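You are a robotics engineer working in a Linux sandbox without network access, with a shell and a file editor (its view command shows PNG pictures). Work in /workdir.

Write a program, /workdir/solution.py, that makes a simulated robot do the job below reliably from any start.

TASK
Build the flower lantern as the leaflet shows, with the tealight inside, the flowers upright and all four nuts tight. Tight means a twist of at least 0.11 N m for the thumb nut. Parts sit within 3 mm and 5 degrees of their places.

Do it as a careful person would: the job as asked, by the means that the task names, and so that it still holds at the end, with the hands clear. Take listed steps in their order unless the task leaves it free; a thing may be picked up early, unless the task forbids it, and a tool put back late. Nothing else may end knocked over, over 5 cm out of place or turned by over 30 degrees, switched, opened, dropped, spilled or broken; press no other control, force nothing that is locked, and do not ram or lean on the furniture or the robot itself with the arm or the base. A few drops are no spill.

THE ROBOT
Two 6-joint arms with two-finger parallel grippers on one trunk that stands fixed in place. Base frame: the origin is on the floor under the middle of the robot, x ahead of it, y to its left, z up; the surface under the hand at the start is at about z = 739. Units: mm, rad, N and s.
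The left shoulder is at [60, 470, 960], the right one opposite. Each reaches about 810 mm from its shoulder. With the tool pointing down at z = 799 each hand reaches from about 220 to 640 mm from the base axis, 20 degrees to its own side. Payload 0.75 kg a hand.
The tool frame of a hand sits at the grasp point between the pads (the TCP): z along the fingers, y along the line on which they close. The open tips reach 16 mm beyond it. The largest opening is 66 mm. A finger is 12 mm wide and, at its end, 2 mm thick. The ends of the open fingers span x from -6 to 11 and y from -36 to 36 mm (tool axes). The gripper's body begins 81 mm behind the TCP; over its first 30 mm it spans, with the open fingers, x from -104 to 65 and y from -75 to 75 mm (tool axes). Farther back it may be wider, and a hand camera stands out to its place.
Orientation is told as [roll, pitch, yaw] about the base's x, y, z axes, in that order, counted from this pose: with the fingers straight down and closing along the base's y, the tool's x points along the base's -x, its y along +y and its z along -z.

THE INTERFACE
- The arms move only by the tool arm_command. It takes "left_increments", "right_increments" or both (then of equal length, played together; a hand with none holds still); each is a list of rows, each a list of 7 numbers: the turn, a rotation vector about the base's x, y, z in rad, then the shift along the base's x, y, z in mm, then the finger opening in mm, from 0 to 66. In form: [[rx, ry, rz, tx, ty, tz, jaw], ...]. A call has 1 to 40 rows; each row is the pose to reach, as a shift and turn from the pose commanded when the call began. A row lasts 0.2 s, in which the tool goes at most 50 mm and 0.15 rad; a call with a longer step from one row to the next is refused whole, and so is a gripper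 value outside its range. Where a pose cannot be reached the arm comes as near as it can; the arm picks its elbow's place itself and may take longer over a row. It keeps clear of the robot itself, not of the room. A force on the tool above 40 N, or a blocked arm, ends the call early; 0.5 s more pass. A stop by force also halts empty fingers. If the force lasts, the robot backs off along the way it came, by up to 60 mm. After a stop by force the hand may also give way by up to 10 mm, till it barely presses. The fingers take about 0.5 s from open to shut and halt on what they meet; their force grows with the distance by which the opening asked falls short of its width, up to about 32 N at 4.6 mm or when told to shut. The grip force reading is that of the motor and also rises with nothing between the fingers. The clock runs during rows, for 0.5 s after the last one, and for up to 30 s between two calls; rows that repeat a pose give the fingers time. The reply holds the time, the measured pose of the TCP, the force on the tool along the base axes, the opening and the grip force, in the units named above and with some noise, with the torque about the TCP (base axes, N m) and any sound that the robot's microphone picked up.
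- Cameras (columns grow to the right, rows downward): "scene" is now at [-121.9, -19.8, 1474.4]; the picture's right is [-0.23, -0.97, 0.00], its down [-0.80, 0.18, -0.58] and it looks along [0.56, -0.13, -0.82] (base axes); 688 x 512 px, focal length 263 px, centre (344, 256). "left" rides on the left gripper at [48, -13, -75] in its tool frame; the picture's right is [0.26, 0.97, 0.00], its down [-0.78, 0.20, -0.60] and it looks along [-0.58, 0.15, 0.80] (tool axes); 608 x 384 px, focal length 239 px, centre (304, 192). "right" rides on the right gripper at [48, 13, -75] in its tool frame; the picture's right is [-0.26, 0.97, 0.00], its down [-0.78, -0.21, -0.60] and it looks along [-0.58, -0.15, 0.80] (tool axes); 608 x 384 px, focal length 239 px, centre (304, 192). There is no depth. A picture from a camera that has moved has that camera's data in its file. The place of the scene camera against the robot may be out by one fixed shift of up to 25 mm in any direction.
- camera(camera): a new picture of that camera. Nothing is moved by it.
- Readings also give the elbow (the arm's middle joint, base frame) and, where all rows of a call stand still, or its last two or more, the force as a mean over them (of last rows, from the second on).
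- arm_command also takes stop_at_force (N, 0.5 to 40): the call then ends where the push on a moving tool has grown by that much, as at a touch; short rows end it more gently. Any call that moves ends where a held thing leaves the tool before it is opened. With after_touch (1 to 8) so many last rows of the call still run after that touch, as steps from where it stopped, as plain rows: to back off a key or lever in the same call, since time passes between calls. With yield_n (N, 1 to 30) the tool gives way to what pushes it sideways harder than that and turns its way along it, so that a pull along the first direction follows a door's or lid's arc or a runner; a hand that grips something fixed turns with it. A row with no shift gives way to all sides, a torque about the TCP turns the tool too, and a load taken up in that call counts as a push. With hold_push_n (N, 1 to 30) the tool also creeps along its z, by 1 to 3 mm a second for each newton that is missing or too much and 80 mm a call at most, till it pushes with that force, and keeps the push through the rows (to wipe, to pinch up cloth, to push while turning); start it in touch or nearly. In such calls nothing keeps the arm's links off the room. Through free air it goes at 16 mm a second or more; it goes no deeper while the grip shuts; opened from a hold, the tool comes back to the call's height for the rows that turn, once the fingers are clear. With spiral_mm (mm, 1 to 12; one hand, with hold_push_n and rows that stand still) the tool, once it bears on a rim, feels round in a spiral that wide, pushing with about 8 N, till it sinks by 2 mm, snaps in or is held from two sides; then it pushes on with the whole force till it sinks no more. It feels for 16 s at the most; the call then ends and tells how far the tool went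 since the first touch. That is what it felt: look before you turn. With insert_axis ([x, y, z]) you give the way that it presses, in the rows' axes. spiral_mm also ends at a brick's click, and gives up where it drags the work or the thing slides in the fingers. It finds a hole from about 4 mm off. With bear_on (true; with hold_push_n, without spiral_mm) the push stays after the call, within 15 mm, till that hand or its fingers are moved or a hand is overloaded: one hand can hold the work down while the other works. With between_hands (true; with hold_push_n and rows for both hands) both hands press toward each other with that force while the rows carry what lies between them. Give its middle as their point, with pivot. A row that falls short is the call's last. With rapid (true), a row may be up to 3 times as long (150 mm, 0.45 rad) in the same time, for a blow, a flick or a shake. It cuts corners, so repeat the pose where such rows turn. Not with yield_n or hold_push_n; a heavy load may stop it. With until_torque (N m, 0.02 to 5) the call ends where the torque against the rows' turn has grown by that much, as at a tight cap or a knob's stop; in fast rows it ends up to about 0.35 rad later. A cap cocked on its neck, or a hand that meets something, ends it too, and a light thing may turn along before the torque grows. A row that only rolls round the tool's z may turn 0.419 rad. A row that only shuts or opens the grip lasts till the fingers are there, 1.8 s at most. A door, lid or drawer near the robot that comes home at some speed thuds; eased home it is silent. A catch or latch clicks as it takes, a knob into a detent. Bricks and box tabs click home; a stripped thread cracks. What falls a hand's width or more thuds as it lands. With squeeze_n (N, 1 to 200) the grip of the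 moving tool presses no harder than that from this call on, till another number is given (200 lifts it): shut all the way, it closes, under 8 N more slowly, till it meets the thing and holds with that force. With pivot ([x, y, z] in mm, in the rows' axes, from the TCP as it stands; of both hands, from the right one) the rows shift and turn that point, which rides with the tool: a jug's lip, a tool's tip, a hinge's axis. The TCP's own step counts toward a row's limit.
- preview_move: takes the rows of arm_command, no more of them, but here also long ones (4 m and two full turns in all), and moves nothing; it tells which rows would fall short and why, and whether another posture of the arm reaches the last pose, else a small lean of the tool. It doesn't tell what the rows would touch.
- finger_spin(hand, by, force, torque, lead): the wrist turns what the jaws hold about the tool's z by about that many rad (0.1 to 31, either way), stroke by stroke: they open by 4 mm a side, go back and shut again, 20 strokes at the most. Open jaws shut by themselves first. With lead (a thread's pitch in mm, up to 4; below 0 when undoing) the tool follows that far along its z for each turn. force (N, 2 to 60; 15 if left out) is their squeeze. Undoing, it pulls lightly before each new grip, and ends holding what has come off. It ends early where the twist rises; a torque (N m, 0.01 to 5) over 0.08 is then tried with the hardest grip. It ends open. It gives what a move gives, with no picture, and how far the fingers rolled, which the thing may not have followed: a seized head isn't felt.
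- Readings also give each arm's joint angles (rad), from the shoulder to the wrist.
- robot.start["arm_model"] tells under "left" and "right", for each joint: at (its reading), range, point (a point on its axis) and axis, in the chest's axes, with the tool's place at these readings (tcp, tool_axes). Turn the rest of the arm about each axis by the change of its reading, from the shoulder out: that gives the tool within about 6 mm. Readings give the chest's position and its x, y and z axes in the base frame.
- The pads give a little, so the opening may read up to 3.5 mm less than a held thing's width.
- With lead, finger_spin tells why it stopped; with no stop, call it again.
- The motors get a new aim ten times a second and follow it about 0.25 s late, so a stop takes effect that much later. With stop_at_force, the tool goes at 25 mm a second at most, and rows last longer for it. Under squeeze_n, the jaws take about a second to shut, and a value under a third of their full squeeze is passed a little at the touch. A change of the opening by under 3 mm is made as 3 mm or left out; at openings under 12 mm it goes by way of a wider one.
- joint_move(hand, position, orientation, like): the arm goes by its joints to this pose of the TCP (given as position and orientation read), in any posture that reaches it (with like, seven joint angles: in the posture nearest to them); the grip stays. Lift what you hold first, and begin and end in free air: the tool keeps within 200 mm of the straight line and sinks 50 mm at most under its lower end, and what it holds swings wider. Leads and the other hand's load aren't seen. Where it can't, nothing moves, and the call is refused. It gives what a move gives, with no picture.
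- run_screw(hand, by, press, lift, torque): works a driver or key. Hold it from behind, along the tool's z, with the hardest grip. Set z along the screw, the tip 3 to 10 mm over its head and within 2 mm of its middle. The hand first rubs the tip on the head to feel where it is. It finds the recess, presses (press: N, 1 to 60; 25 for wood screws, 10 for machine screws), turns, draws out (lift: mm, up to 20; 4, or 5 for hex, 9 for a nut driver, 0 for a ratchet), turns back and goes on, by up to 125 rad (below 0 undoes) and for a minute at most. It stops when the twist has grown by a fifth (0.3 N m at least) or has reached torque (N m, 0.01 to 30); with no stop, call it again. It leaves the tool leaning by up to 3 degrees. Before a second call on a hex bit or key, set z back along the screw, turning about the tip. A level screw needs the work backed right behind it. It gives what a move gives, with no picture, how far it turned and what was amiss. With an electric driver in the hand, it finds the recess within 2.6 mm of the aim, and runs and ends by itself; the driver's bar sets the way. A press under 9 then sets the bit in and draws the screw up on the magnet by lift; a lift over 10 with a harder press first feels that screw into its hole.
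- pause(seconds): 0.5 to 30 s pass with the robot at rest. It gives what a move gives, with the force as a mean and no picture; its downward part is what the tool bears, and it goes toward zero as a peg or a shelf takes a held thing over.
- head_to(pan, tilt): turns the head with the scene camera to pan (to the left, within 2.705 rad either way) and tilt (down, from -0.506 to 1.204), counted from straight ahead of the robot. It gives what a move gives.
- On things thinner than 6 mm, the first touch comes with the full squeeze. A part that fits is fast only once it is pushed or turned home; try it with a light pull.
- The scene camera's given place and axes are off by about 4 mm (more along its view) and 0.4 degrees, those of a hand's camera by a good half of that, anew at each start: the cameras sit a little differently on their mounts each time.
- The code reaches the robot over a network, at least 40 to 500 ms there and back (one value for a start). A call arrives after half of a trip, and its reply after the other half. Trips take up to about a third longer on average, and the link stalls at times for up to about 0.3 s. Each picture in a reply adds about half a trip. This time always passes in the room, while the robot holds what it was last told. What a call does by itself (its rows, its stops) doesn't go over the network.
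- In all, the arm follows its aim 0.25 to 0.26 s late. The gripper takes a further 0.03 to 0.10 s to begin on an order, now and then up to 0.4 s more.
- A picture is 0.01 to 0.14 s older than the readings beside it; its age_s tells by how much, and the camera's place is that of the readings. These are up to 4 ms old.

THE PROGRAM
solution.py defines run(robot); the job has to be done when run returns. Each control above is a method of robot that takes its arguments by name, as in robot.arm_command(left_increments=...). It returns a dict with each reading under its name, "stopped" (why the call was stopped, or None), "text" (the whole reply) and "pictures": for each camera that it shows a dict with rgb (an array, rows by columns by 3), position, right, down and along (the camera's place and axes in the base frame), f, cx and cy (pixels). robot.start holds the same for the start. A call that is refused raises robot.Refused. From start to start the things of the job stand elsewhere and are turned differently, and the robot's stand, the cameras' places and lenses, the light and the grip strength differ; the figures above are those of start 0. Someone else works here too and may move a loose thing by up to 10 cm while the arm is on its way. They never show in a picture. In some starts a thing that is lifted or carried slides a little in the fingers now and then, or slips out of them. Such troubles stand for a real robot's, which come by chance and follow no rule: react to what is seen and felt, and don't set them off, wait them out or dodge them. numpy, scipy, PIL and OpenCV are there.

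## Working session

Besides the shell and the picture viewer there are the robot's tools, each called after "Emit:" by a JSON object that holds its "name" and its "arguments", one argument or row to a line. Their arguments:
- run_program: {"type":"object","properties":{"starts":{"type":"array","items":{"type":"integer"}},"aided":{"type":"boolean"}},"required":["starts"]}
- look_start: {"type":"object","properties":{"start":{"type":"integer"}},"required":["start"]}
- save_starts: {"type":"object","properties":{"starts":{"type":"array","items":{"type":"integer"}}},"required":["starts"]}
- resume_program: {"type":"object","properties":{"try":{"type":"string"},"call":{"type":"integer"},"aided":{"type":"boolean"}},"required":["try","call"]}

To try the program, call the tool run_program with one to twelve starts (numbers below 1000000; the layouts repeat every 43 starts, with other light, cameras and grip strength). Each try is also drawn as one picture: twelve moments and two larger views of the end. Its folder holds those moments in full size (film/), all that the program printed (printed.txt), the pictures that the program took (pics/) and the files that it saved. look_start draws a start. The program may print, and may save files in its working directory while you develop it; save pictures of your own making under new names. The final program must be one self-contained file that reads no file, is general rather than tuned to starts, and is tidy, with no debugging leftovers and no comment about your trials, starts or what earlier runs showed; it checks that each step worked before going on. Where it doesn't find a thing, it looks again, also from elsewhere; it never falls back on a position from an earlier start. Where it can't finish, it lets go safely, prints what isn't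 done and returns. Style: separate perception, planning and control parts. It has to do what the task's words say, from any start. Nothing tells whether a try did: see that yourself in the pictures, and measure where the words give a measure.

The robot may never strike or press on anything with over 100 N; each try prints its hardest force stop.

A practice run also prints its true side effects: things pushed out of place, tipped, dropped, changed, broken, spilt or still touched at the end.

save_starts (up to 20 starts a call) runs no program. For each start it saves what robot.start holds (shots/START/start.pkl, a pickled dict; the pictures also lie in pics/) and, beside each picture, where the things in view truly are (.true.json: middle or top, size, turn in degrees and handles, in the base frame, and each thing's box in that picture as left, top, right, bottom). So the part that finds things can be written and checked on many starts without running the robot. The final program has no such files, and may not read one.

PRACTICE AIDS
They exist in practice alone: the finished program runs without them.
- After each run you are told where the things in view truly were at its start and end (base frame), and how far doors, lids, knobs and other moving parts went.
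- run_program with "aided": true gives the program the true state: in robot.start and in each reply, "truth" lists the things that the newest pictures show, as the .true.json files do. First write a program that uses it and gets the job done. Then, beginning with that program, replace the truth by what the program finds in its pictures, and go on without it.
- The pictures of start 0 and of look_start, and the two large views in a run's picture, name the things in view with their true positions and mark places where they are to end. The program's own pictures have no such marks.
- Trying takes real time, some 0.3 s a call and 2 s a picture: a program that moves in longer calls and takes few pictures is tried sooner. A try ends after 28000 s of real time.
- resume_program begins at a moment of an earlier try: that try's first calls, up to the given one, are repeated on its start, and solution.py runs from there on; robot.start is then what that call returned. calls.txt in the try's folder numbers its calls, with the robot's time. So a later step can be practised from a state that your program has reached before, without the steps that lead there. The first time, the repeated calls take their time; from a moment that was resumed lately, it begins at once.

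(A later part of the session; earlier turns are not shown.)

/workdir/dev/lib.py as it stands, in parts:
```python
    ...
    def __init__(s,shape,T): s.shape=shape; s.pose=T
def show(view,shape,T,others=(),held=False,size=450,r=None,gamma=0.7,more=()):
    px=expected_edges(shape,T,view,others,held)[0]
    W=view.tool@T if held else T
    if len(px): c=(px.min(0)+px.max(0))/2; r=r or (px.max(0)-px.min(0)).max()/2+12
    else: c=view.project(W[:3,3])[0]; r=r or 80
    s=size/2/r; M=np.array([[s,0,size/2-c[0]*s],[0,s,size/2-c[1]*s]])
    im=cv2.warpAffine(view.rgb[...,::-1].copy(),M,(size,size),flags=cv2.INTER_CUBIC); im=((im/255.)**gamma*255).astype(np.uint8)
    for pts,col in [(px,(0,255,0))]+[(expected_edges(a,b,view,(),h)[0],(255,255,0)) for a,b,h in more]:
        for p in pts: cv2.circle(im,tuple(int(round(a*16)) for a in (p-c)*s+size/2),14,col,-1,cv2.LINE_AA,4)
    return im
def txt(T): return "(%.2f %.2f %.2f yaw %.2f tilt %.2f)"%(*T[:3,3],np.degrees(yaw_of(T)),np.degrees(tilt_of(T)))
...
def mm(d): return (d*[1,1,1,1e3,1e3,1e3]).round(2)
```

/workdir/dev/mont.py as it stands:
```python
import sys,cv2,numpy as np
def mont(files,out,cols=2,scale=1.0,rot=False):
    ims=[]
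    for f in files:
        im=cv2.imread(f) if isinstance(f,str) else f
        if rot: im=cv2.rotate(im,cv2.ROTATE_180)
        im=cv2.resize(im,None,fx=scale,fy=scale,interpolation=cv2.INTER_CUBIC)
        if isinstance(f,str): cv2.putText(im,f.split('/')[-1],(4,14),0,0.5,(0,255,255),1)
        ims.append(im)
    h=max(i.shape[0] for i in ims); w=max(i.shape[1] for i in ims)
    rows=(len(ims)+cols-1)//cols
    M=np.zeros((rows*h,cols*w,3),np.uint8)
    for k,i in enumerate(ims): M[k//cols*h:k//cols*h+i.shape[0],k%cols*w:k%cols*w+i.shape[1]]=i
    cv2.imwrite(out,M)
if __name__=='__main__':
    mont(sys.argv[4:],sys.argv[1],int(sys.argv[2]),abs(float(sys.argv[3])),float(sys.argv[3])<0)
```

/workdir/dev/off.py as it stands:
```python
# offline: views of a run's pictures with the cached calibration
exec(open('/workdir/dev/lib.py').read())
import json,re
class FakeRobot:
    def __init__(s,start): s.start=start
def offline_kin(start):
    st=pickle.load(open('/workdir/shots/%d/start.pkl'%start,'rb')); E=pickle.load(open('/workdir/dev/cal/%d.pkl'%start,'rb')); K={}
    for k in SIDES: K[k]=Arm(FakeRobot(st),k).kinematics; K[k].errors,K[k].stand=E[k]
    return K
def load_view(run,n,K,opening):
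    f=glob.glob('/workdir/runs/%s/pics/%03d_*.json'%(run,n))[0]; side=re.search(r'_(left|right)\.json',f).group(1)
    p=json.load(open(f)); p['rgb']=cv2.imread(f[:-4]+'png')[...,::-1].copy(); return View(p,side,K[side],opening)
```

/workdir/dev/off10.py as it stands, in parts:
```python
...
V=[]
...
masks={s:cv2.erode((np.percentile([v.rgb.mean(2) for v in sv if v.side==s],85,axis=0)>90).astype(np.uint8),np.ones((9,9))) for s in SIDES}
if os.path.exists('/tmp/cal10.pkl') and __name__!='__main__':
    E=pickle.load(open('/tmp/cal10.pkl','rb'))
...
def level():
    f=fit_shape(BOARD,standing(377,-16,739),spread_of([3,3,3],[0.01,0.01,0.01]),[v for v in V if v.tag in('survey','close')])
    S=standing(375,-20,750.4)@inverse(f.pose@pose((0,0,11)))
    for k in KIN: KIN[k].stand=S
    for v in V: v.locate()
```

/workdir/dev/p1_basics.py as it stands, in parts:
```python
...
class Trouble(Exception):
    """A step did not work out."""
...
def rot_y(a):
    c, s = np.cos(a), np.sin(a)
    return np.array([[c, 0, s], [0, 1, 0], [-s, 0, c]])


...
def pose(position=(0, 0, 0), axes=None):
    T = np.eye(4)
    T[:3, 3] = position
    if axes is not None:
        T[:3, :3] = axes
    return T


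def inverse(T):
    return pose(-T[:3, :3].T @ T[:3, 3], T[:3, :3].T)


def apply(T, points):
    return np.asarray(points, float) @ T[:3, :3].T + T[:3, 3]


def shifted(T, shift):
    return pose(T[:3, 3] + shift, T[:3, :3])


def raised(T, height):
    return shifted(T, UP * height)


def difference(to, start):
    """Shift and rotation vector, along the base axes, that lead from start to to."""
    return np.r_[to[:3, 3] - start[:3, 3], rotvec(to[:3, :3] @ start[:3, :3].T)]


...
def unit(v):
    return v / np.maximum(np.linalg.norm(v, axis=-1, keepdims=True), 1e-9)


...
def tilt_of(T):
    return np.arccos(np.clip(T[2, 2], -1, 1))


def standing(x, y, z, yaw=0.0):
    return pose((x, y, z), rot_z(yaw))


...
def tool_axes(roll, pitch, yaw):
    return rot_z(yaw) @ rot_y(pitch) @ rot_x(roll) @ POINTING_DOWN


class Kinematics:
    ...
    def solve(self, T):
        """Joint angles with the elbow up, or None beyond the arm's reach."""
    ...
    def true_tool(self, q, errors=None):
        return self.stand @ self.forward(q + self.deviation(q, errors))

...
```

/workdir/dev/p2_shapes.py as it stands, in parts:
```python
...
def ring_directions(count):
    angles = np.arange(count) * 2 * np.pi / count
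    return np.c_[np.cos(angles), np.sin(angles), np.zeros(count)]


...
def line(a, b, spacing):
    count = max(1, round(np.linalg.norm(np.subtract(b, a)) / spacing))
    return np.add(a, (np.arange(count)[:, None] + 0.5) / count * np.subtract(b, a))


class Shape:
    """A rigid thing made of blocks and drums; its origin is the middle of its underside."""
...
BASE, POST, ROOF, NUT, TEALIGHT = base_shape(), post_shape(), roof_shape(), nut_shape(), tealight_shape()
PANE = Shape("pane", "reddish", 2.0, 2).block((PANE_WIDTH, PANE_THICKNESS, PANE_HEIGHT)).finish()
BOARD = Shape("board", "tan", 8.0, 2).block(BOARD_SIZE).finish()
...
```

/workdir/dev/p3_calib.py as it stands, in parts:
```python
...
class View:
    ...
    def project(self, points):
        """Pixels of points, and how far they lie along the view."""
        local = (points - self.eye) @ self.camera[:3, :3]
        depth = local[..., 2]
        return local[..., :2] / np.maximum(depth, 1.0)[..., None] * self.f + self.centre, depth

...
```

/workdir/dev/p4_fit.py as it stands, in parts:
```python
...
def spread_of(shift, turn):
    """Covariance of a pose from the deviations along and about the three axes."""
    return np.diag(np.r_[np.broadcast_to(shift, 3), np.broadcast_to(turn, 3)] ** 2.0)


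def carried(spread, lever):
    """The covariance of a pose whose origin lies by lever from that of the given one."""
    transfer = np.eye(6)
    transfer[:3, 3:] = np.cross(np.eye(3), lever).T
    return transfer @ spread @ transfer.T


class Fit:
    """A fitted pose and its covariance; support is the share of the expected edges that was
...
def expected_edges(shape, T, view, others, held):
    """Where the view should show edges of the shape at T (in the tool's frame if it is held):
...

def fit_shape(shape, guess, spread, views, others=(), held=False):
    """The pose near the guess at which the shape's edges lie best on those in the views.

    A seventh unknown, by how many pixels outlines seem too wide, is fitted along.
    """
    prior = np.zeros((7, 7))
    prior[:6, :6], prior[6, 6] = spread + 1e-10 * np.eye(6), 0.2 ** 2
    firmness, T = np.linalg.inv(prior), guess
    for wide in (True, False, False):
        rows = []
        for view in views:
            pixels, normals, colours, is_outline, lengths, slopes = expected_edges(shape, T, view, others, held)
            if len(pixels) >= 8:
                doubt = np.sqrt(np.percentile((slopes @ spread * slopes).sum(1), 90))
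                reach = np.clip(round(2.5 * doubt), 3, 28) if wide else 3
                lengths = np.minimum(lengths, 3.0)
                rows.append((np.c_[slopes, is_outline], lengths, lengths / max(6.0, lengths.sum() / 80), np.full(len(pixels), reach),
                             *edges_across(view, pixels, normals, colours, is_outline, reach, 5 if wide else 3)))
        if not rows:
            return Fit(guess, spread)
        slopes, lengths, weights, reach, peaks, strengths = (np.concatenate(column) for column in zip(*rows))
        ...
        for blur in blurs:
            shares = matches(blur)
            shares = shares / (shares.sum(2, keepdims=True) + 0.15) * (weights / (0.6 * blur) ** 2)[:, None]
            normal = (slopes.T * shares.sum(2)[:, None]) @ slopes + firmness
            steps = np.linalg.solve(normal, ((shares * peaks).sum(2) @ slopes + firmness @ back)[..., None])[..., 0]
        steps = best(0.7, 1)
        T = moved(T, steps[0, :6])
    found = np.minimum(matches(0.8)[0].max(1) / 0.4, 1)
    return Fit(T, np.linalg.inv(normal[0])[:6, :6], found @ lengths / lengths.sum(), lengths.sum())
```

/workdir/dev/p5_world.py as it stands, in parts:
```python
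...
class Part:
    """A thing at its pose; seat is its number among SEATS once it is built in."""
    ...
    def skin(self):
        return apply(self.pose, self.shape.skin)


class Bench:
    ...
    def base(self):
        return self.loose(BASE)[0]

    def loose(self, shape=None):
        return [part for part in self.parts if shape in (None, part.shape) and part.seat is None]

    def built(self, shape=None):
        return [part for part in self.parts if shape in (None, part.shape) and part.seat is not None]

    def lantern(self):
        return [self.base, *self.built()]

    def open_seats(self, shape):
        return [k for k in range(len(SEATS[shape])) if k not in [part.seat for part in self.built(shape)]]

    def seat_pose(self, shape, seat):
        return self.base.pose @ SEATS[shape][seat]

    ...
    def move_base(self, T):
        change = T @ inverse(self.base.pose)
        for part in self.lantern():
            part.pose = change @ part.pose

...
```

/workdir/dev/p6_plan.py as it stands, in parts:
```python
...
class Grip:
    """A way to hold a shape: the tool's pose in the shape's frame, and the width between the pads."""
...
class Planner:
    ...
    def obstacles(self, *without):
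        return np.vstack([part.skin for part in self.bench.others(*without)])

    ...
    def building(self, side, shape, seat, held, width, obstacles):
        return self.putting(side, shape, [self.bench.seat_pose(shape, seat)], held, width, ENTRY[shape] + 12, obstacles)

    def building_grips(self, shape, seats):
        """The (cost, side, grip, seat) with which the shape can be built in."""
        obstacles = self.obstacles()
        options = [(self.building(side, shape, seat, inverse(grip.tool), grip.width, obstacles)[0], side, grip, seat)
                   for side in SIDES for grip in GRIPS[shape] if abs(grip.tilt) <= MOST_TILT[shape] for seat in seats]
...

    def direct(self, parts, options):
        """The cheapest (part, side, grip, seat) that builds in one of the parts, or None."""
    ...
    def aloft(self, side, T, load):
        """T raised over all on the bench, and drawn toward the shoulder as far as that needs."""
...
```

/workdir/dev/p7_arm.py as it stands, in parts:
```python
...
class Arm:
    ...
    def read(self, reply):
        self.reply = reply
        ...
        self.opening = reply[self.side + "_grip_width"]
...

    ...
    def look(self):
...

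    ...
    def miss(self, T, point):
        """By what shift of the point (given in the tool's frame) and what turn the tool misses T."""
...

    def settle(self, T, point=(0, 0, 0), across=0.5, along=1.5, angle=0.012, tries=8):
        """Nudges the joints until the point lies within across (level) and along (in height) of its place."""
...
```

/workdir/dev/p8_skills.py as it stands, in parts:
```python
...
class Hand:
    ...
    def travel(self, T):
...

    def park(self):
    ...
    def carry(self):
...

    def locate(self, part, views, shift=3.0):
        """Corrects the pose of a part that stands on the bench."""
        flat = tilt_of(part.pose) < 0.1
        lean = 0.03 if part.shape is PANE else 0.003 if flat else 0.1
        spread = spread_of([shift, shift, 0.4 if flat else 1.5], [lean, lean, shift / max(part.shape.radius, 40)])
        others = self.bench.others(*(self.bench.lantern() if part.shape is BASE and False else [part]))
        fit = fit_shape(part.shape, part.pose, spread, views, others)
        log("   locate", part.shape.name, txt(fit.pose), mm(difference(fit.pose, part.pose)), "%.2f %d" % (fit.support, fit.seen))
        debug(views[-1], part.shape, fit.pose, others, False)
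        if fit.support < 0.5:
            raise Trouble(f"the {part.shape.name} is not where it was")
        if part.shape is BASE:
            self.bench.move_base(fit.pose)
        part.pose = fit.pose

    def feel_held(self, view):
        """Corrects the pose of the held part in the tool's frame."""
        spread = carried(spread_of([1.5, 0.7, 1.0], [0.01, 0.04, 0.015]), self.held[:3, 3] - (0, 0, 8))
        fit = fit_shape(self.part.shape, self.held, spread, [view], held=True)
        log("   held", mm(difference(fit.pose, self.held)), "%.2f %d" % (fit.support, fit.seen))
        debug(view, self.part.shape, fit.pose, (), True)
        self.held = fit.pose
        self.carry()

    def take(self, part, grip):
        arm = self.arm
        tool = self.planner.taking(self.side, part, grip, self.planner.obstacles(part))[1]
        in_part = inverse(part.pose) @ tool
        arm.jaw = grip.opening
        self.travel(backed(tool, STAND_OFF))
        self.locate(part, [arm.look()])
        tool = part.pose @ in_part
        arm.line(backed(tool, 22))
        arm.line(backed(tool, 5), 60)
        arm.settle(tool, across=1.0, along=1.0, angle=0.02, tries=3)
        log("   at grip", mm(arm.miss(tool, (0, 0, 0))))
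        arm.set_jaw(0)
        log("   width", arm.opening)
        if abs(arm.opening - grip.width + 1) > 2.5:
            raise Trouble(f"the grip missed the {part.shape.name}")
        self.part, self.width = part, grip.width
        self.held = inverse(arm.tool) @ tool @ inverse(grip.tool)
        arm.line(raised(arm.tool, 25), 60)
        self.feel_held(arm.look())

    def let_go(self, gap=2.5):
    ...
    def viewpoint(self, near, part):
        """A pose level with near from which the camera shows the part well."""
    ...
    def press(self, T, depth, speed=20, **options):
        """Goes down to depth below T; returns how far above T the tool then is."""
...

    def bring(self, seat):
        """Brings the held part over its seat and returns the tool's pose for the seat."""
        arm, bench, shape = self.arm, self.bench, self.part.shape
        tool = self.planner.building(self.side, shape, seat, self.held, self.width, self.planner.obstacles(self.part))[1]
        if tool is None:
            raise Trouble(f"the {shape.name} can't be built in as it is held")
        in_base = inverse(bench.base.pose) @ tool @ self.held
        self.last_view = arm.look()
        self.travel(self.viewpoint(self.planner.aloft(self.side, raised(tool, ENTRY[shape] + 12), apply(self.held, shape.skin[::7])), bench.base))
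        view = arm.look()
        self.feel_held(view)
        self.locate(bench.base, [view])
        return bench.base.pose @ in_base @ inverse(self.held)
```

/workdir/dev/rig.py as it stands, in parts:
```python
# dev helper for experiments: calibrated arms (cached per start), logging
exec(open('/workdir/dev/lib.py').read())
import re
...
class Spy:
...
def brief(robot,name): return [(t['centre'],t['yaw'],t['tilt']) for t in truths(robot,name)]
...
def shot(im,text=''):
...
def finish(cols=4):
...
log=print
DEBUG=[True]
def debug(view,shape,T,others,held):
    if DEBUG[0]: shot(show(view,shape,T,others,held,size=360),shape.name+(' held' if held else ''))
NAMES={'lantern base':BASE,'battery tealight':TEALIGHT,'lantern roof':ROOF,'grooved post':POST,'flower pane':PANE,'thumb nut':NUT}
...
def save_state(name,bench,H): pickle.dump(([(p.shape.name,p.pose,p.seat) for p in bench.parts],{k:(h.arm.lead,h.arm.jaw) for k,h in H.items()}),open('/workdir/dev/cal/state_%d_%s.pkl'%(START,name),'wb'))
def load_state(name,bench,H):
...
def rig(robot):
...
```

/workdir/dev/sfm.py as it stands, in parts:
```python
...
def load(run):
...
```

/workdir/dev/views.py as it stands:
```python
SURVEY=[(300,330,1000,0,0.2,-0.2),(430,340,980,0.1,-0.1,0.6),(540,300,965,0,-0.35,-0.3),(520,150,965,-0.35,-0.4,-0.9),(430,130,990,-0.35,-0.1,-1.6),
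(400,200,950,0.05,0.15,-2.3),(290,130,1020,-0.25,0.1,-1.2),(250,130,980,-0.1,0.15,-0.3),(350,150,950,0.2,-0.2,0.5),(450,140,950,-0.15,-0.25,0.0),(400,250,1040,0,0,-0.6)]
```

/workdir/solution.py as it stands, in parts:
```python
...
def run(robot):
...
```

View /tmp/a.png

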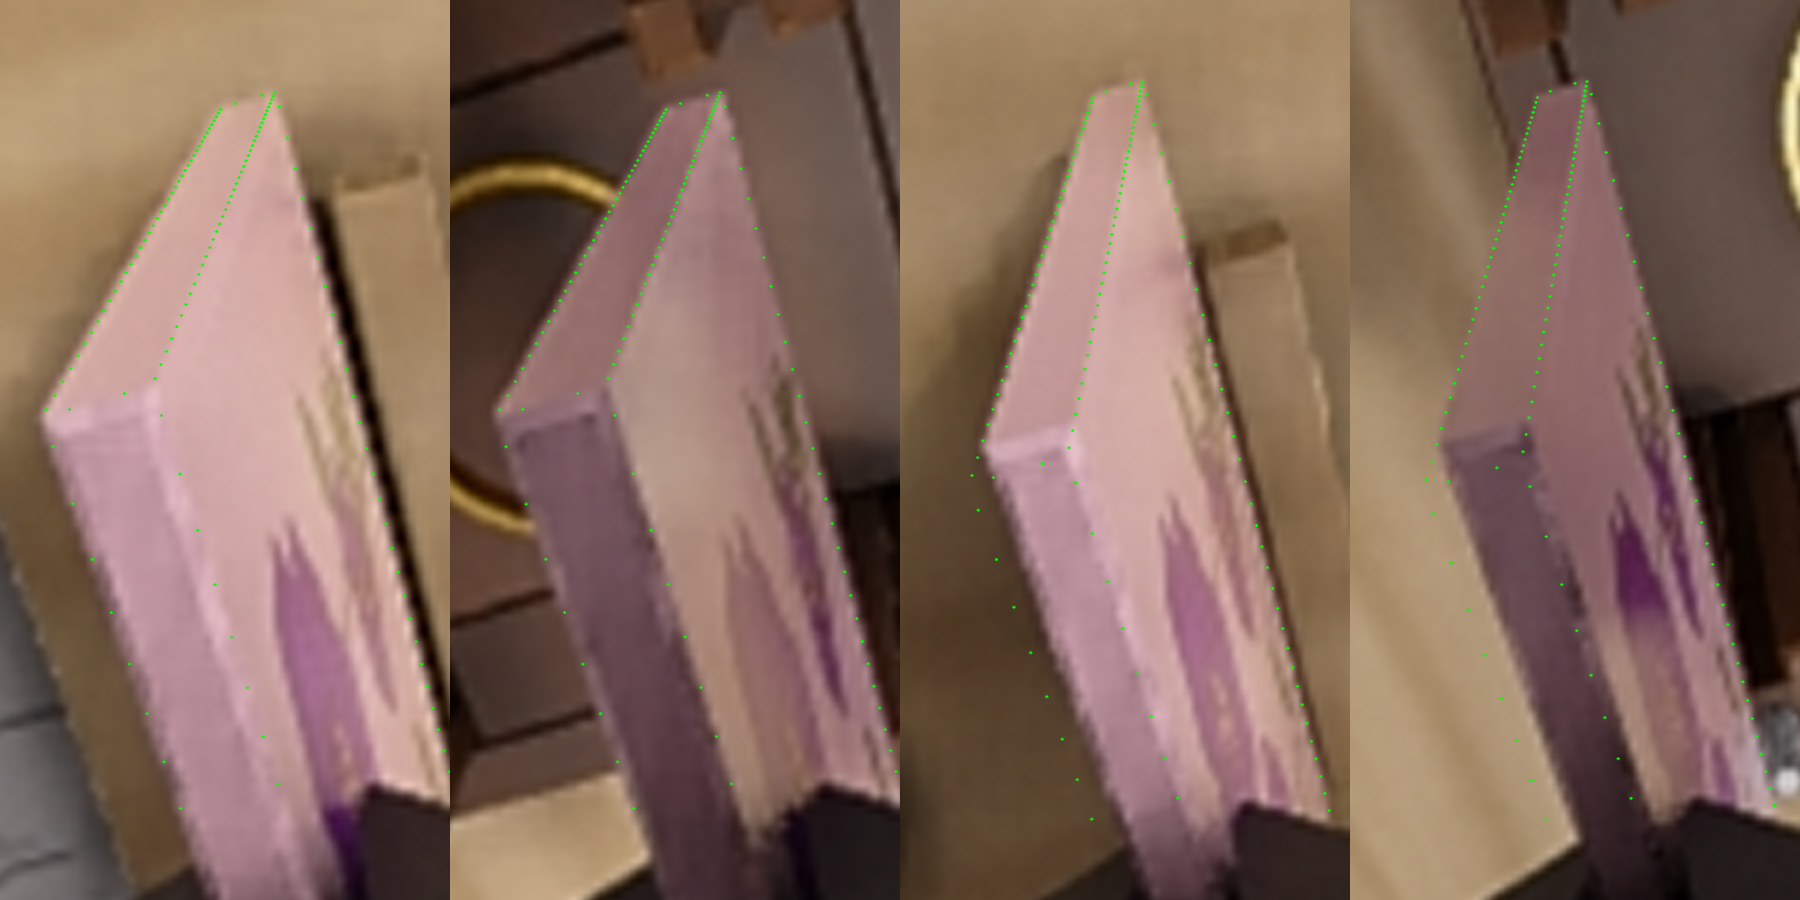

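```bash
cd /workdir; cat > /tmp/t.py <<'EOF'
exec(open('/workdir/dev/off.py').read())
K=offline_kin(3); ims=[]
for n,tilt in ((128,0),(131,0),(154,5),(158,5),(164,5)):
    v=load_view('017_start3',n,K,2.9)
    g=Grip(UP * (PANE_HEIGHT - 12), (2, 0, 6), PANE_THICKNESS, np.radians(tilt)); held=inverse(g.tool)
    for dz in (-4,0,4,8,12,16):
        seed=held@pose((0,0,-dz))
        spread = carried(spread_of([1.5, .25, 2.5], [.004, .04, .004]), seed[:3, 3] - (0, 0, 8))
        f=fit_shape(PANE,seed,spread,[v],held=True)
        print(n,dz,mm(difference(f.pose,held)),'%.2f %d'%(f.support,f.seen))
L=pickle.load(open('runs/017_start3/log.pkl','rb'))
k=K['right']
for n,kw,r in L:
    if 150<r['t']<162 or 188<r['t']<197:
        T=k.true_tool(k.solve(pose(r['right_position'],tool_axes(*r['right_orientation']))))
        print(r['t'],T[:3,3],r['right_ft_force'],r['right_grip_width'],r['right_grasp_force'])
print(r['text'])
EOF
export OMP_NUM_THREADS=1 OPENBLAS_NUM_THREADS=1; python /tmp/t.py
```

```text
128 -4 [ 0.06  0.73 -1.17 -5.94 11.37  0.05] 0.76 231
128 0 [-0.    0.67 -0.57 -6.43 11.88 -0.16] 0.75 231
128 4 [-0.08  0.6   0.16 -6.84 12.32 -0.67] 0.74 233
128 8 [-0.6   0.03  9.11  1.42  2.53  0.19] 0.64 229
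128 12 [-0.99 -0.4  16.67  7.59 -4.5   0.05] 0.66 230
128 16 [-1.1  -0.51 17.91  6.63 -3.7  -0.4 ] 0.65 232
131 -4 [ 0.1   0.32 -1.1  -0.33 12.29 -0.4 ] 0.98 230
131 0 [ 0.03  0.25 -0.48 -0.74 12.79 -0.59] 0.98 230
131 4 [-0.05  0.18  0.18 -1.19 13.24 -0.9 ] 0.98 232
131 8 [-0.12  0.11  0.8  -1.62 13.82 -1.09] 0.98 232
131 12 [-0.68 -0.49 10.48  5.47  3.92 -0.26] 0.75 233
131 16 [-1.08 -0.95 18.69 11.   -2.61 -0.58] 0.75 231
154 -4 [  0.95   1.32   3.39 -10.03  13.94   3.36] 0.78 278
154 0 [ 0.89  1.01  7.83 -5.98 10.54  1.19] 0.79 276
154 4 [ 0.88  0.94  8.95 -6.73 12.15  0.41] 0.80 276
154 8 [ 0.82  0.89  9.22 -7.28 12.41  1.2 ] 0.81 275
154 12 [ 0.8   0.82 10.13 -7.82 13.6   0.57] 0.81 277
154 16 [ 0.6   0.32 18.02  0.07 -1.29  0.27] 0.70 271
158 -4 [ 1.1   0.88  3.44 -4.48 19.67  1.64] 0.71 274
158 0 [ 1.05  0.55  8.68 -1.71 14.29  0.38] 0.85 276
158 4 [ 1.    0.47  9.41 -2.16 14.98  0.31] 0.85 275
158 8 [ 0.96  0.41 10.09 -2.6  15.77  0.17] 0.85 276
158 12 [ 0.92  0.34 10.69 -2.98 16.38  0.3 ] 0.84 276
158 16 [ 0.86  0.28 11.32 -3.37 16.91  0.17] 0.84 276
164 -4 [ -6.31   0.18  -8.6   -5.2  -76.65  -0.16] 0.57 234
164 0 [ -5.69   0.94   8.25  -7.03 -76.27  -1.08] 0.92 239
164 4 [ -5.8    0.87   9.02  -7.44 -76.15  -1.57] 0.92 241
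164 8 [ -5.88   0.79   9.75  -7.82 -75.88  -1.85] 0.92 241
164 12 [ -5.97   0.72  10.41  -8.06 -75.9   -2.23] 0.92 240
164 16 [ -6.06   0.64  11.09  -8.31 -75.58  -2.58] 0.92 241
151.9 [ 448.63 -308.24  869.35] [1.7, 0.7, 2.1] 22.1 0.0
153.4 [ 444.71 -310.61  848.15] [6.6, 1.8, -1.7] 22.1 0.1
154.9 [ 444.88 -309.66  837.14] [1.7, 1.2, 2.2] 22.1 0.1
156.0 [ 444.64 -311.43  828.36] [0.7, 0.9, 2.5] 22.1 0.1
156.9 [ 445.44 -309.76  826.9 ] [-0.1, -0.1, 1.9] 22.1 0.0
157.9 [ 445.74 -310.93  827.37] [-4.0, -2.4, -0.3] 22.1 0.1
159.0 [ 446.04 -310.92  827.67] [-3.6, -1.4, -0.9] 2.9 33.2
160.8 [ 446.23 -311.32  849.36] [-1.8, 0.2, -3.7] 2.9 32.8
188.5 [ 440.26 -252.44  884.67] [0.6, 1.5, 2.8] 21.6 0.0
190.3 [ 443.91 -253.92  851.63] [1.4, 1.6, 2.8] 21.6 0.0
191.6 [ 446.53 -254.47  833.3 ] [1.1, 0.7, 2.5] 21.6 0.0
192.7 [ 446.91 -255.35  829.19] [2.2, 0.2, 2.8] 21.6 0.2
193.6 [ 446.01 -254.27  828.89] [0.6, 1.7, 2.7] 21.6 0.2
194.8 [ 446.01 -254.47  828.18] [-1.2, -1.0, 2.6] 2.9 32.9
196.5 [ 443.02 -255.66  847.53] [-1.2, 0.3, -4.2] 2.9 33.0
t: 240.2
left_position: [254.7, 429.3, 1019.4]
left_orientation: [-0.056, -0.023, -0.016]
left_ft_force: [0.6, 0.1, 0.1]
left_torque: [0.0, 0.01, -0.02]
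left_grip_width: 23.1
left_grasp_force: 0.1
left_joint angles: [0.155, -0.55, 0.0, 2.215, 0.052, 1.449, 0.133]
left_elbow: [-44.9, 485.9, 1247.0]
right_position: [348.6, -28.9, 883.8]
right_orientation: [0.019, -0.049, 1.405]
right_ft_force: [0.3, -0.4, -3.2]
right_torque: [0.16, -0.06, 0.0]
right_grip_width: 9.6
right_grasp_force: 0.0
right_joint angles: [0.977, 0.656, 0.0, 1.178, 0.04, 1.272, -0.442]
right_elbow: [189.0, -279.2, 1161.1]
right joints allow a turn about the tool's z of: [3.491, -2.618]
chest position: [-0.1, -0.2, 960.0]
chest axes: [[1.0, 0.0, 0.0], [0.0, 1.0, 0.0], [0.0, 0.0, 1.0]]
head pan, tilt: [-0.07, 0.902]
```

```bash
cd /workdir
python - <<'EOF'
s=open('/workdir/dev/p4_fit.py').read()
s=s.replace("""    return Fit(T, np.linalg.inv(normal[0])[:6, :6], found @ lengths / lengths.sum(), lengths.sum())""",
"""    counts = lengths * (0.4 + 0.6 * slopes[:, 6])
    return Fit(T, np.linalg.inv(normal[0])[:6, :6], found @ counts / counts.sum(), lengths.sum())""")
open('/workdir/dev/p4_fit.py','w').write(s)
s=open('/workdir/dev/p2_shapes.py').read()
s=s.replace('Shape("pane", "reddish", 2.0, 2)','Shape("pane", "reddish", 1.0, 2)')
open('/workdir/dev/p2_shapes.py','w').write(s)
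EOF
export OMP_NUM_THREADS=1 OPENBLAS_NUM_THREADS=1; time python /tmp/t.py | head -30
```

```text
128 -4 [ 0.04  0.72 -1.2  -5.57 11.01  0.03] 0.83 303
128 0 [-0.03  0.66 -0.7  -5.85 11.21 -0.32] 0.83 305
128 4 [-0.1   0.6  -0.1  -6.3  11.69 -0.7 ] 0.83 305
128 8 [-0.17  0.54  0.57 -6.87 12.18 -0.99] 0.83 306
128 12 [-1.06 -0.38 16.61  7.81 -6.57 -0.24] 0.71 312
128 16 [-1.14 -0.47 18.16  5.54 -5.14 -0.65] 0.70 313
131 -4 [ 0.1   0.32 -0.93 -0.61 12.6  -0.42] 0.97 302
131 0 [ 0.02  0.25 -0.36 -0.98 12.9  -0.56] 0.97 304
131 4 [-0.05  0.19  0.18 -1.28 13.18 -0.63] 0.97 304
131 8 [-0.12  0.12  0.6  -1.44 13.26 -0.53] 0.98 305
131 12 [-0.2   0.05  1.14 -1.67 13.5  -0.72] 0.98 304
131 16 [ -1.41  -1.11  22.33  15.94 -13.3   -0.22] 0.83 311
154 -4 [  0.96   1.29   4.1  -10.93  15.07   3.03] 0.75 350
154 0 [ 0.91  1.01  8.3  -6.73 11.38  0.98] 0.85 355
154 4 [ 0.88  0.95  8.82 -7.3  12.36  1.26] 0.86 354
154 8 [ 0.84  0.89  9.44 -7.77 13.1   1.07] 0.86 354
154 12 [ 0.81  0.84 10.16 -8.34 14.13  0.56] 0.86 354
154 16 [ 0.77  0.77 10.88 -8.86 15.06  0.26] 0.86 355
158 -4 [ 1.15  0.55  8.44 -1.09 18.71 -0.46] 0.89 350
158 0 [ 1.05  0.53  9.04 -2.23 15.04  0.39] 0.91 354
158 4 [ 1.01  0.47  9.6  -2.55 15.59  0.45] 0.91 354
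158 8 [ 0.97  0.41 10.18 -2.89 16.24  0.44] 0.91 353
158 12 [ 0.92  0.34 10.78 -3.24 16.68  0.28] 0.91 355
158 16 [ 0.87  0.28 11.37 -3.59 17.23  0.12] 0.91 357
164 -4 [-1.01  0.13 -7.56 -2.66 14.3   2.  ] 0.42 333
164 0 [ -5.77   0.91   8.51  -6.99 -76.83  -1.32] 0.95 316
164 4 [ -5.84   0.84   9.17  -7.31 -76.54  -1.51] 0.95 315
164 8 [ -5.92   0.77   9.76  -7.51 -76.37  -1.69] 0.95 317
164 12 [ -6.     0.7   10.38  -7.77 -76.12  -1.99] 0.95 320
164 16 [ -6.07   0.63  11.06  -8.13 -75.71  -2.36] 0.95 320
real	0m1.812s
user	0m1.606s
sys	0m0.129s
```

```bash
cd /workdir; python - <<'EOF'
s=open('/workdir/dev/p4_fit.py').read()
s=s.replace('''def fit_shape(shape, guess, spread, views, others=(), held=False):
    """The pose near the guess at which the shape's edges lie best on those in the views.

    A seventh unknown, by how many pixels outlines seem too wide, is fitted along.
    """
''','''def group_edges(members, T, view, others, held):
    """expected_edges of several parts whose poses are given in the frame T."""
    placed, rows = [Part(member.shape, T @ member.pose) for member in members], []
    for part in placed:
        *row, slopes = expected_edges(part.shape, part.pose, view, [*others, *(p for p in placed if p is not part)], held)
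        slopes[:, 3:] += np.cross(part.pose[:3, 3] - T[:3, 3], slopes[:, :3])
        rows.append((*row, slopes))
    return [np.concatenate(column) for column in zip(*rows)]


def fit_shape(shape, guess, spread, views, others=(), held=False, riders=()):
    """The pose near the guess at which the edges of the shape, and of the parts that ride on it,
    lie best on those in the views.

    A seventh unknown, by how many pixels outlines seem too wide, is fitted along.
    """
    members = [Part(shape, np.eye(4)), *riders]
''')
s=s.replace("= expected_edges(shape, T, view, others, held)\n            if len","= group_edges(members, T, view, others, held)\n            if len")
s+='''

def fit_held(shape, held, view):
    """Fits a part in the tool's frame; between the pads it may have slid or turned."""
    pads = np.array([2.0, 0.0, 8.0])
    down = unit(-view.tool[2, :3] * [1, 0, 1])
    best = None
    for slide, turn in itertools.product((0, 7, 14), (0, -0.13, 0.13, -0.26, 0.26)):
        guess = pose(pads + slide * down, rot_y(turn)) @ pose(-pads) @ held
        spread = spread_of([1.5, 0.3, 2.0], [0.004, 0.04, 0.004 if shape is PANE else 0.02])
        fit = fit_shape(shape, guess, carried(spread, guess[:3, 3] - pads), [view], held=True)
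        if best is None or fit.support > best.support + 0.03:
            best = fit
        if best.support > 0.9:
            break
    return best
'''
open('/workdir/dev/p4_fit.py','w').write(s)
s=open('/workdir/dev/p8_skills.py').read()
a=s.index("    def locate("); b=s.index("    def take(")
s=s[:a]+'''    def locate(self, part, views, shift=3.0):
        """Corrects the pose of a part that stands on the bench."""
        flat = tilt_of(part.pose) < 0.1
        lean = 0.03 if part.shape is PANE else 0.003 if flat else 0.1
        spread = spread_of([shift, shift, 0.4 if flat else 1.5], [lean, lean, shift / max(part.shape.radius, 40)])
        group = self.bench.lantern() if part.shape is BASE else [part]
        riders = [Part(rider.shape, inverse(part.pose) @ rider.pose) for rider in group[1:]]
        others = self.bench.others(*group)
        fit = fit_shape(part.shape, part.pose, spread, views, others, riders=riders)
        log("   locate", part.shape.name, txt(fit.pose), mm(difference(fit.pose, part.pose)), "%.2f %d" % (fit.support, fit.seen))
        debug(views[-1], part.shape, fit.pose, others, False, riders)
        if fit.support < 0.5:
            raise Trouble(f"the {part.shape.name} is not where it was")
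        if part.shape is BASE:
            self.bench.move_base(fit.pose)
        part.pose = fit.pose

    def feel_held(self, view):
        """Corrects the pose of the held part in the tool's frame."""
        fit = fit_held(self.part.shape, self.held, view)
        log("   held", mm(difference(fit.pose, self.held)), "%.2f %d" % (fit.support, fit.seen))
        debug(view, self.part.shape, fit.pose, (), True)
        self.held = fit.pose
        self.carry()

'''+s[b:]
a=s.index("    def bring(")
s=s[:a]+'''    def bring(self, seat):
        """Brings the held part near its seat and returns its pose there in the base's frame."""
        arm, bench, shape = self.arm, self.bench, self.part.shape
        tool = self.planner.building(self.side, shape, seat, self.held, self.width, self.planner.obstacles(self.part))[1]
        if tool is None:
            raise Trouble(f"the {shape.name} can't be built in as it is held")
        in_base = inverse(bench.base.pose) @ tool @ self.held
        self.last_view = arm.look()
        self.travel(self.viewpoint(self.planner.aloft(self.side, raised(tool, ENTRY[shape] + 12), apply(self.held, shape.skin[::7])), bench.base))
        self.check_aim(3.0)
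        return in_base

    def check_aim(self, shift):
        view = self.arm.look()
        self.feel_held(view)
        self.locate(self.bench.base, [view], shift)

    def enter(self, in_base):
        """Sets the held part into what guides it to its seat."""
        arm, shape = self.arm, self.part.shape
        aim = lambda height: raised(self.bench.base.pose @ in_base @ inverse(self.held), ENTRY[shape] + height)
        self.travel(aim(16))
        for offset in np.vstack([np.zeros((2, 3)), 1.0 * ring_directions(4), 2.0 * ring_directions(4)]):
            arm.line(aim(7), 20)
            self.carry()
            self.check_aim(1.0)
            foot = self.held[:3, 3]
            arm.line(shifted(aim(3), offset), 20)
            arm.settle(shifted(aim(3), offset), foot, across=0.7, tries=4)
            log("   above", mm(arm.miss(shifted(aim(3), offset), foot)), arm.force)
            before = arm.force[2]
            left = self.press(shifted(aim(0), offset), 8)
            log("   in", left, mm(arm.miss(aim(0), foot)), arm.force)
            if left < -3.5 and arm.force[2] < 9:
                return aim(-ENTRY[shape])
            debug(arm.look(), shape, self.held, (), True)
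            arm.line(aim(14), 30)
        raise Trouble(f"the {shape.name} doesn't go in")
'''
open('/workdir/dev/p8_skills.py','w').write(s)
s=open('/workdir/dev/rig.py').read()
s=s.replace('''def debug(view,shape,T,others,held):
    if DEBUG[0]: shot(show(view,shape,T,others,held,size=360),shape.name+(' held' if held else ''))''','''def debug(view,shape,T,others,held,riders=()):
    if DEBUG[0]: shot(show(view,shape,T,others,held,size=360,riders=riders),shape.name+(' held' if held else ''))''')
open('/workdir/dev/rig.py','w').write(s)
s=open('/workdir/dev/lib.py').read()
s=s.replace("gamma=0.7,more=()):\n    px=expected_edges(shape,T,view,others,held)[0]","gamma=0.7,more=(),riders=()):\n    px=group_edges([Part(shape,np.eye(4)),*riders],T,view,others,held)[0]")
open('/workdir/dev/lib.py','w').write(s)
EOF
cat > solution.py <<'EOF'
exec(open('/workdir/dev/rig.py').read())
def run(robot):
    robot=Spy(robot)
    try: body(robot)
    finally: finish(5); pickle.dump(robot.log,open('log.pkl','wb'))
def body(robot):
    bench,planner,H=rig(robot); load_state('posts',bench,H)
    for p in bench.built(POST): p.pose=bench.seat_pose(POST,p.seat)
    for n,shape in enumerate([PANE]*4+[ROOF]):
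        DEBUG[0]=n in(1,4)
        t=time.time(); opts=planner.building_grips(shape,bench.open_seats(shape)); plan=planner.direct(bench.loose(shape),opts)
        if plan is None: print('no plan',shape.name,[(round(o[0],1),o[1],round(o[2].tilt,2)) for o in opts]); continue
        part,side,grip,seat=plan; h=H[side]; arm=h.arm
        print(shape.name,side,grip.tilt,seat,'plan %.1fs'%(time.time()-t),'t',arm.reply['t'])
        H['left' if side=='right' else 'right'].park()
        h.take(part,grip); tool=h.enter(h.bring(seat)); p=h.held[:3,3]
        if ENTRY[shape]>20: print('   down',h.press(tool,-8,stop_at_force=10),mm(arm.miss(tool,p)),arm.force,arm.reply['stopped'])
        print('   seat',h.press(tool,3),mm(arm.miss(tool,p)),arm.force)
        h.let_go(); part.seat=seat; print('   open',mm(arm.miss(tool,p)))
        part.pose=bench.seat_pose(shape,seat)
        arm.line(raised(tool,45),60); h.locate(bench.base,[arm.look()],1.5); print('   rel',brief(robot,'base'),brief(robot,shape.name))
    save_state('roof',bench,H); print('calls',robot.n)
EOF
```

```text
(no output)
```

Emit:
{"name": "resume_program", "arguments": {
  "try": "015_start3",
  "call": 88,
  "aided": true
}}

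```text
start 3: the program crashed; ended at 313 s after 115 calls; force stops 0; side effects: ln roof is still touched; picture: runs/018_start3/film.png
truly, at the start (base frame, mm): lantern base middle [307.0, -18.0, 809.0], turned -99.0 degrees; battery tealight middle [523.0, 37.0, 769.0], turned 12.0 degrees; lantern roof middle [302.0, 166.0, 771.0], turned -19.0 degrees; grooved post middle [475.0, 255.0, 796.0], turned -90.0 degrees; flower pane middle [445.0, -140.0, 793.0], turned 0.0 degrees; grooved post middle [475.0, 183.0, 796.0], turned -90.0 degrees; flower pane middle [445.0, -196.0, 793.0], turned 0.0 degrees; grooved post middle [400.0, 255.0, 796.0], turned -90.0 degrees; flower pane middle [445.0, -252.0, 793.0], turned 0.0 degrees; grooved post middle [400.0, 183.0, 796.0], turned -90.0 degrees; flower pane middle [445.0, -308.0, 793.0], turned 0.0 degrees; thumb nut middle [337.0, -199.0, 756.0], turned -39.0 degrees; thumb nut middle [433.0, -44.0, 756.0], turned 175.0 degrees; thumb nut middle [536.0, -246.0, 752.0], turned -30.0 degrees; lantern making board middle [375.0, -20.0, 752.0], turned -90.0 degrees; grey silicone mat middle [478.0, -3.0, 741.0], turned 180.0 degrees
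truly, at the end (base frame, mm): lantern base middle [306.0, -18.0, 809.0], turned -100.0 degrees; battery tealight middle [523.0, 37.0, 769.0], turned 12.0 degrees; lantern roof middle [301.0, 165.0, 771.0], turned -19.0 degrees; grooved post middle [273.0, 28.0, 810.0], turned 170.0 degrees; flower pane middle [312.0, 21.0, 812.0], turned -10.0 degrees; grooved post middle [352.0, 14.0, 810.0], turned 170.0 degrees; flower pane middle [298.0, -57.0, 812.0], turned -10.0 degrees; grooved post middle [259.0, -50.0, 810.0], turned 172.0 degrees; flower pane middle [345.0, -25.0, 812.0], turned 80.0 degrees; grooved post middle [338.0, -64.0, 810.0], turned 171.0 degrees; flower pane middle [266.0, -11.0, 812.0], turned 80.0 degrees; thumb nut middle [337.0, -199.0, 756.0], turned -39.0 degrees; thumb nut middle [433.0, -44.0, 756.0], turned 175.0 degrees; thumb nut middle [536.0, -246.0, 751.0], turned -29.0 degrees; lantern making board middle [375.0, -20.0, 752.0], turned -90.0 degrees; grey silicone mat middle [478.0, -3.0, 741.0], turned 180.0 degrees
 None
   seat -2.5074898844054587 [ 0.41  0.02  2.52 -0.95  4.13 -0.98] [1.3 0.9 2.3]
   open [ 1.05 -0.31  3.41 -2.41  1.32  1.  ]
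   locate base (305.42 -18.06 749.80 yaw -99.91 tilt 0.21) [-0.11  0.28 -0.22 -0.93  0.96  1.25] 0.82 2192
   rel [([306.0, -18.0, 809.0], -100.0, 0)] [([445.0, -140.0, 793.0], 0.0, 3), ([298.0, -57.0, 812.0], -10.0, 0), ([344.0, -25.0, 812.0], 80.0, 0), ([266.0, -11.0, 812.0], 80.0, 0)]
pane right 0.17453292519943295 1 plan 0.1s t 259.8
   locate pane (445.18 -138.34 750.28 yaw 0.18 tilt 2.90) [ 0.18  1.66 -0.12 50.56 -3.7   3.17] 0.92 435
   at grip [ 0.82 -0.68  1.34 -5.97  3.26 -4.84]
   width 2.9
   held [-0.5   0.41  0.8   2.86  6.18 -0.95] 0.91 381
   held [ 1.71  0.63  3.39 -4.35  6.44 -1.87] 0.90 394
   locate base (305.44 -18.11 749.95 yaw -99.83 tilt 0.10) [ 0.02 -0.05  0.15  0.05  1.97  1.38] 0.89 1986
   held [ 0.02  0.04  0.07 -0.45  0.62 -1.43] 0.95 395
   locate base (305.25 -18.27 749.95 yaw -99.88 tilt 0.08) [-0.19 -0.16 -0.   -0.07  0.33 -0.92] 0.91 2440
   above [ 0.3   1.65  0.78 -0.26  8.36  6.1 ] [-2.2 -6.2 -1.4]
   in -6.9924524781172295 [ 1.27  0.71  6.99 -2.46 -5.26  3.03] [-0.2 -1.4  0.5]
   down 8.89720483443159 [-1.24  1.59 -8.9   3.22  5.9  -1.19] [0.  3.2 2.4] None
   seat -0.10447443103544174 [-0.13  0.38  0.1   0.18 -0.8   1.39] [-1.3 -4.1  9.1]
   open [-0.15  0.02 -0.01 -1.76 -0.48  1.03]
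   locate base (305.19 -18.13 750.12 yaw -99.80 tilt 0.19) [-0.06  0.14  0.18  2.07 -0.8   1.47] 0.81 3213
   rel [([306.0, -18.0, 809.0], -100.0, 0)] [([312.0, 21.0, 812.0], -10.0, 0), ([298.0, -57.0, 812.0], -10.0, 0), ([345.0, -25.0, 812.0], 80.0, 0), ([266.0, -11.0, 812.0], 80.0, 0)]
roof left 0.08726646259971647 0 plan 0.3s t 149.1
   locate roof (302.31 166.04 751.24 yaw -18.79 tilt 0.28) [ 0.31  0.04  0.84 -2.99 -3.85  3.6 ] 0.84 758
   at grip [ 1.47 -0.54  1.69 -3.39 -4.04  0.88]
   width 29.6
Traceback (most recent call last):
  File "solution.py", line 4, in run
    try: body(robot)
         ~~~~^^^^^^^
  File "solution.py", line 16, in body
    h.take(part,grip); tool=h.enter(h.bring(seat)); p=h.held[:3,3]
    ~~~~~~^^^^^^^^^^^
  File "/workdir/dev/p8_skills.py", line 70, in take
    raise Trouble(f"the grip missed the {part.shape.name}")
<run_path>.Trouble: the grip missed the roof
```

```bash
cd /workdir; cat $(ls -d runs/* | tail -1)/printed.txt | cut -c1-260
```

```text
pane right 0.0 2 plan 0.2s t 144.0
   locate pane (445.06 -306.42 750.48 yaw 0.18 tilt 2.78) [  0.06   1.58   0.08  46.53 -13.76   3.06] 0.86 434
   at grip [ 0.64 -0.09  0.03 -0.9   2.28 -8.11]
   width 2.9
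   held [-0.13  0.32 -0.13 -3.9   6.15 -5.9 ] 0.84 297
   held [ 0.02 -0.27  0.44  3.71  1.99 -4.35] 0.98 296
   locate base (305.86 -18.48 750.20 yaw -99.86 tilt 0.23) [-0.55 -0.79  0.59 -0.03 -0.69 -5.25] 0.86 1899
   held [-0.02 -0.06  0.09  1.29 -0.19 -1.72] 0.93 296
   locate base (305.75 -18.29 750.25 yaw -99.91 tilt 0.15) [-0.11  0.19  0.05  0.16  2.46 -0.94] 0.89 1955
   above [ 0.18  0.21  0.62 -2.25 -0.91  2.45] [-2.1 -3.7 -0.2]
   in -4.599087359113923 [-1.29 -0.49  4.6  -4.21  5.59 -2.63] [-0.4  1.9  2.3]
   down 8.486771023042365 [ 1.39  0.93 -8.49 -1.8  -0.   -1.65] [1.5 1.3 2.7] None
   seat -0.3419525470839062 [ 0.3   0.32  0.34 -0.11 -2.36  2.36] [-2.2 -3.8  7.9]
   open [ 0.28  0.07  0.53 -2.07 -2.02  2.37]
   locate base (305.28 -18.38 750.39 yaw -99.92 tilt 0.21) [-0.46 -0.09  0.13 -0.12 -2.11 -0.09] 0.87 2107
   rel [([306.0, -18.0, 809.0], -100.0, 0)] [([445.0, -140.0, 793.0], 0.0, 3), ([445.0, -196.0, 793.0], 0.0, 3), ([445.0, -252.0, 793.0], 0.0, 3), ([266.0, -11.0, 812.0], 80.0, 0)]
pane right 0.08726646259971647 0 plan 0.2s t 181.7
   locate pane (445.04 -250.45 750.37 yaw 0.21 tilt 2.70) [ 0.04  1.55 -0.03 46.91 -3.51  3.59] 0.90 414
   at grip [ 0.16 -0.04  1.36  3.28 -3.03  2.96]
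   width 2.9
   held [-0.43  0.1   1.06  2.05  0.8   0.71] 0.85 340
   held [ 0.07  0.02  0.1   0.87  1.16 -2.56] 0.91 340
   locate base (305.71 -18.30 751.23 yaw -99.70 tilt 0.27) [0.42 0.08 0.84 1.89 1.15 3.68] 0.75 1686
   held [-0.04 -0.04 -0.06  0.88 -0.59 -1.01] 0.95 340
   locate base (305.74 -18.44 751.27 yaw -99.67 tilt 0.26) [ 0.03 -0.14  0.04  0.1   0.47  0.56] 0.78 1784
   above [ 0.81 -0.93  1.06 -7.02 -4.21 -0.28] [-1.7 -3.8  0. ]
   in -8.688151975246797 [-0.37  0.96  8.69 -1.34 -0.24  5.02] [0.6 2.4 3.2]
   down 8.31614933242065 [ 0.24  1.18 -8.32  4.54  3.04 -3.8 ] [1.2 1.  3. ] None
   seat -1.9898317855804635 [ 0.4   0.36  1.99  2.33  1.41 -3.93] [2.1 1.2 1.8]
   open [ 0.89  0.49  3.    3.97 -0.93 -2.07]
   locate base (305.23 -18.57 750.42 yaw -99.74 tilt 0.08) [-0.51 -0.13 -0.84 -3.65  2.28 -1.24] 0.77 2227
   rel [([306.0, -18.0, 809.0], -100.0, 0)] [([445.0, -140.0, 793.0], 0.0, 3), ([445.0, -196.0, 793.0], 0.0, 3), ([344.0, -25.0, 812.0], 80.0, 0), ([266.0, -11.0, 812.0], 80.0, 0)]
pane right 0.0 3 plan 0.2s t 220.3
   locate pane (445.05 -194.32 750.27 yaw 0.16 tilt 2.81) [ 0.05  1.68 -0.13 48.96 -2.16  2.73] 0.90 406
   at grip [-1.7  -1.2  -0.97 -3.42  3.68  0.76]
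   width 2.9
   held [ 0.01  1.2   1.58 -8.1   2.9   0.9 ] 0.83 319
   held [ 0.35 -0.15  2.8  -6.04  8.58 -1.89] 0.85 329
   locate base (305.25 -18.01 750.11 yaw -100.01 tilt 0.07) [ 0.03  0.56 -0.31  0.3  -1.67 -4.66] 0.84 1652
   held [-0.36 -0.28  0.57  3.43 -3.92  1.84] 0.88 328
   locate base (305.53 -18.34 750.03 yaw -99.98 tilt 0.28) [ 0.28 -0.33 -0.08  0.22 -4.12  0.49] 0.87 1831
   above [ 0.01  1.    0.9  -1.04 -7.36 -0.96] [ 1.9  3.7 -1.5]
   in -8.495224185336951 [-0.62  1.62  8.5  -4.42  3.07  2.07] [ 0.  -0.6 -0.1]
   down 15.061348174415912 [ -0.88   0.15 -15.04  -8.55   7.5    1.99] [1.2 0.4 2.1] None
   seat -2.5074898844054587 [ 0.41  0.02  2.52 -0.95  4.13 -0.98] [1.3 0.9 2.3]
   open [ 1.05 -0.31  3.41 -2.41  1.32  1.  ]
   locate base (305.42 -18.06 749.80 yaw -99.91 tilt 0.21) [-0.11  0.28 -0.22 -0.93  0.96  1.25] 0.82 2192
   rel [([306.0, -18.0, 809.0], -100.0, 0)] [([445.0, -140.0, 793.0], 0.0, 3), ([298.0, -57.0, 812.0], -10.0, 0), ([344.0, -25.0, 812.0], 80.0, 0), ([266.0, -11.0, 812.0], 80.0, 0)]
pane right 0.17453292519943295 1 plan 0.1s t 259.8
   locate pane (445.18 -138.34 750.28 yaw 0.18 tilt 2.90) [ 0.18  1.66 -0.12 50.56 -3.7   3.17] 0.92 435
   at grip [ 0.82 -0.68  1.34 -5.97  3.26 -4.84]
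   width 2.9
   held [-0.5   0.41  0.8   2.86  6.18 -0.95] 0.91 381
   held [ 1.71  0.63  3.39 -4.35  6.44 -1.87] 0.90 394
   locate base (305.44 -18.11 749.95 yaw -99.83 tilt 0.10) [ 0.02 -0.05  0.15  0.05  1.97  1.38] 0.89 1986
   held [ 0.02  0.04  0.07 -0.45  0.62 -1.43] 0.95 395
   locate base (305.25 -18.27 749.95 yaw -99.88 tilt 0.08) [-0.19 -0.16 -0.   -0.07  0.33 -0.92] 0.91 2440
   above [ 0.3   1.65  0.78 -0.26  8.36  6.1 ] [-2.2 -6.2 -1.4]
   in -6.9924524781172295 [ 1.27  0.71  6.99 -2.46 -5.26  3.03] [-0.2 -1.4  0.5]
   down 8.89720483443159 [-1.24  1.59 -8.9   3.22  5.9  -1.19] [0.  3.2 2.4] None
   seat -0.10447443103544174 [-0.13  0.38  0.1   0.18 -0.8   1.39] [-1.3 -4.1  9.1]
   open [-0.15  0.02 -0.01 -1.76 -0.48  1.03]
   locate base (305.19 -18.13 750.12 yaw -99.80 tilt 0.19) [-0.06  0.14  0.18  2.07 -0.8   1.47] 0.81 3213
   rel [([306.0, -18.0, 809.0], -100.0, 0)] [([312.0, 21.0, 812.0], -10.0, 0), ([298.0, -57.0, 812.0], -10.0, 0), ([345.0, -25.0, 812.0], 80.0, 0), ([266.0, -11.0, 812.0], 80.0, 0)]
roof left 0.08726646259971647 0 plan 0.3s t 149.1
   locate roof (302.31 166.04 751.24 yaw -18.79 tilt 0.28) [ 0.31  0.04  0.84 -2.99 -3.85  3.6 ] 0.84 758
   at grip [ 1.47 -0.54  1.69 -3.39 -4.04  0.88]
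   width 29.6
Traceback (most recent call last):
  File "solution.py", line 4, in run
    try: body(robot)
         ~~~~^^^^^^^
  File "solution.py", line 16, in body
    h.take(part,grip); tool=h.enter(h.bring(seat)); p=h.held[:3,3]
    ~~~~~~^^^^^^^^^^^
  File "/workdir/dev/p8_skills.py", line 70, in take
    raise Trouble(f"the grip missed the {part.shape.name}")
<run_path>.Trouble: the grip missed the roof
```

```bash
cd /workdir; ls runs/018_start3/pics | tail -4; cat > /tmp/t.py <<'EOF'
exec(open('/workdir/dev/off10.py').read().replace("__name__!='__main__'","True"))
level(); ims=[]
T=standing(302.3,166,750.6,np.radians(-18.8))
c=[(len(expected_edges(ROOF,T,v,(),False)[0]),v.project(T[:3,3])[1],i) for i,v in enumerate(V)]
good=sorted([(abs(unit(V[i].eye-T[:3,3])[2]),i) for n,d,i in c if n>230 and d<330])
print(good)
for _,i in good[:4]+good[-2:]: ims.append(show(V[i],ROOF,T,size=600))
mont(ims,'/tmp/a.png',3)
EOF
export OMP_NUM_THREADS=1 OPENBLAS_NUM_THREADS=1; python /tmp/t.py && echo ok
```

```text
230_right.json
230_right.png
234_left.json
234_left.png
[(np.float64(0.32446745121306386), 53), (np.float64(0.787128043413767), 59), (np.float64(0.7878769069817804), 58), (np.float64(0.9042048778425137), 0), (np.float64(0.9058580656020951), 10), (np.float64(0.9236413660801595), 45), (np.float64(0.9578810879607014), 14), (np.float64(0.9697067846775179), 39), (np.float64(0.9697270070142261), 41), (np.float64(0.9697349355978417), 33), (np.float64(0.9697411256301153), 37), (np.float64(0.9697489693871387), 31), (np.float64(0.9697552397848095), 35), (np.float64(0.9697627137806013), 29), (np.float64(0.97182193952918), 46), (np.float64(0.9794492248413382), 48), (np.float64(0.9850581967233688), 47), (np.float64(0.9859173995040493), 49), (np.float64(0.99846744154952), 12)]
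ok
```

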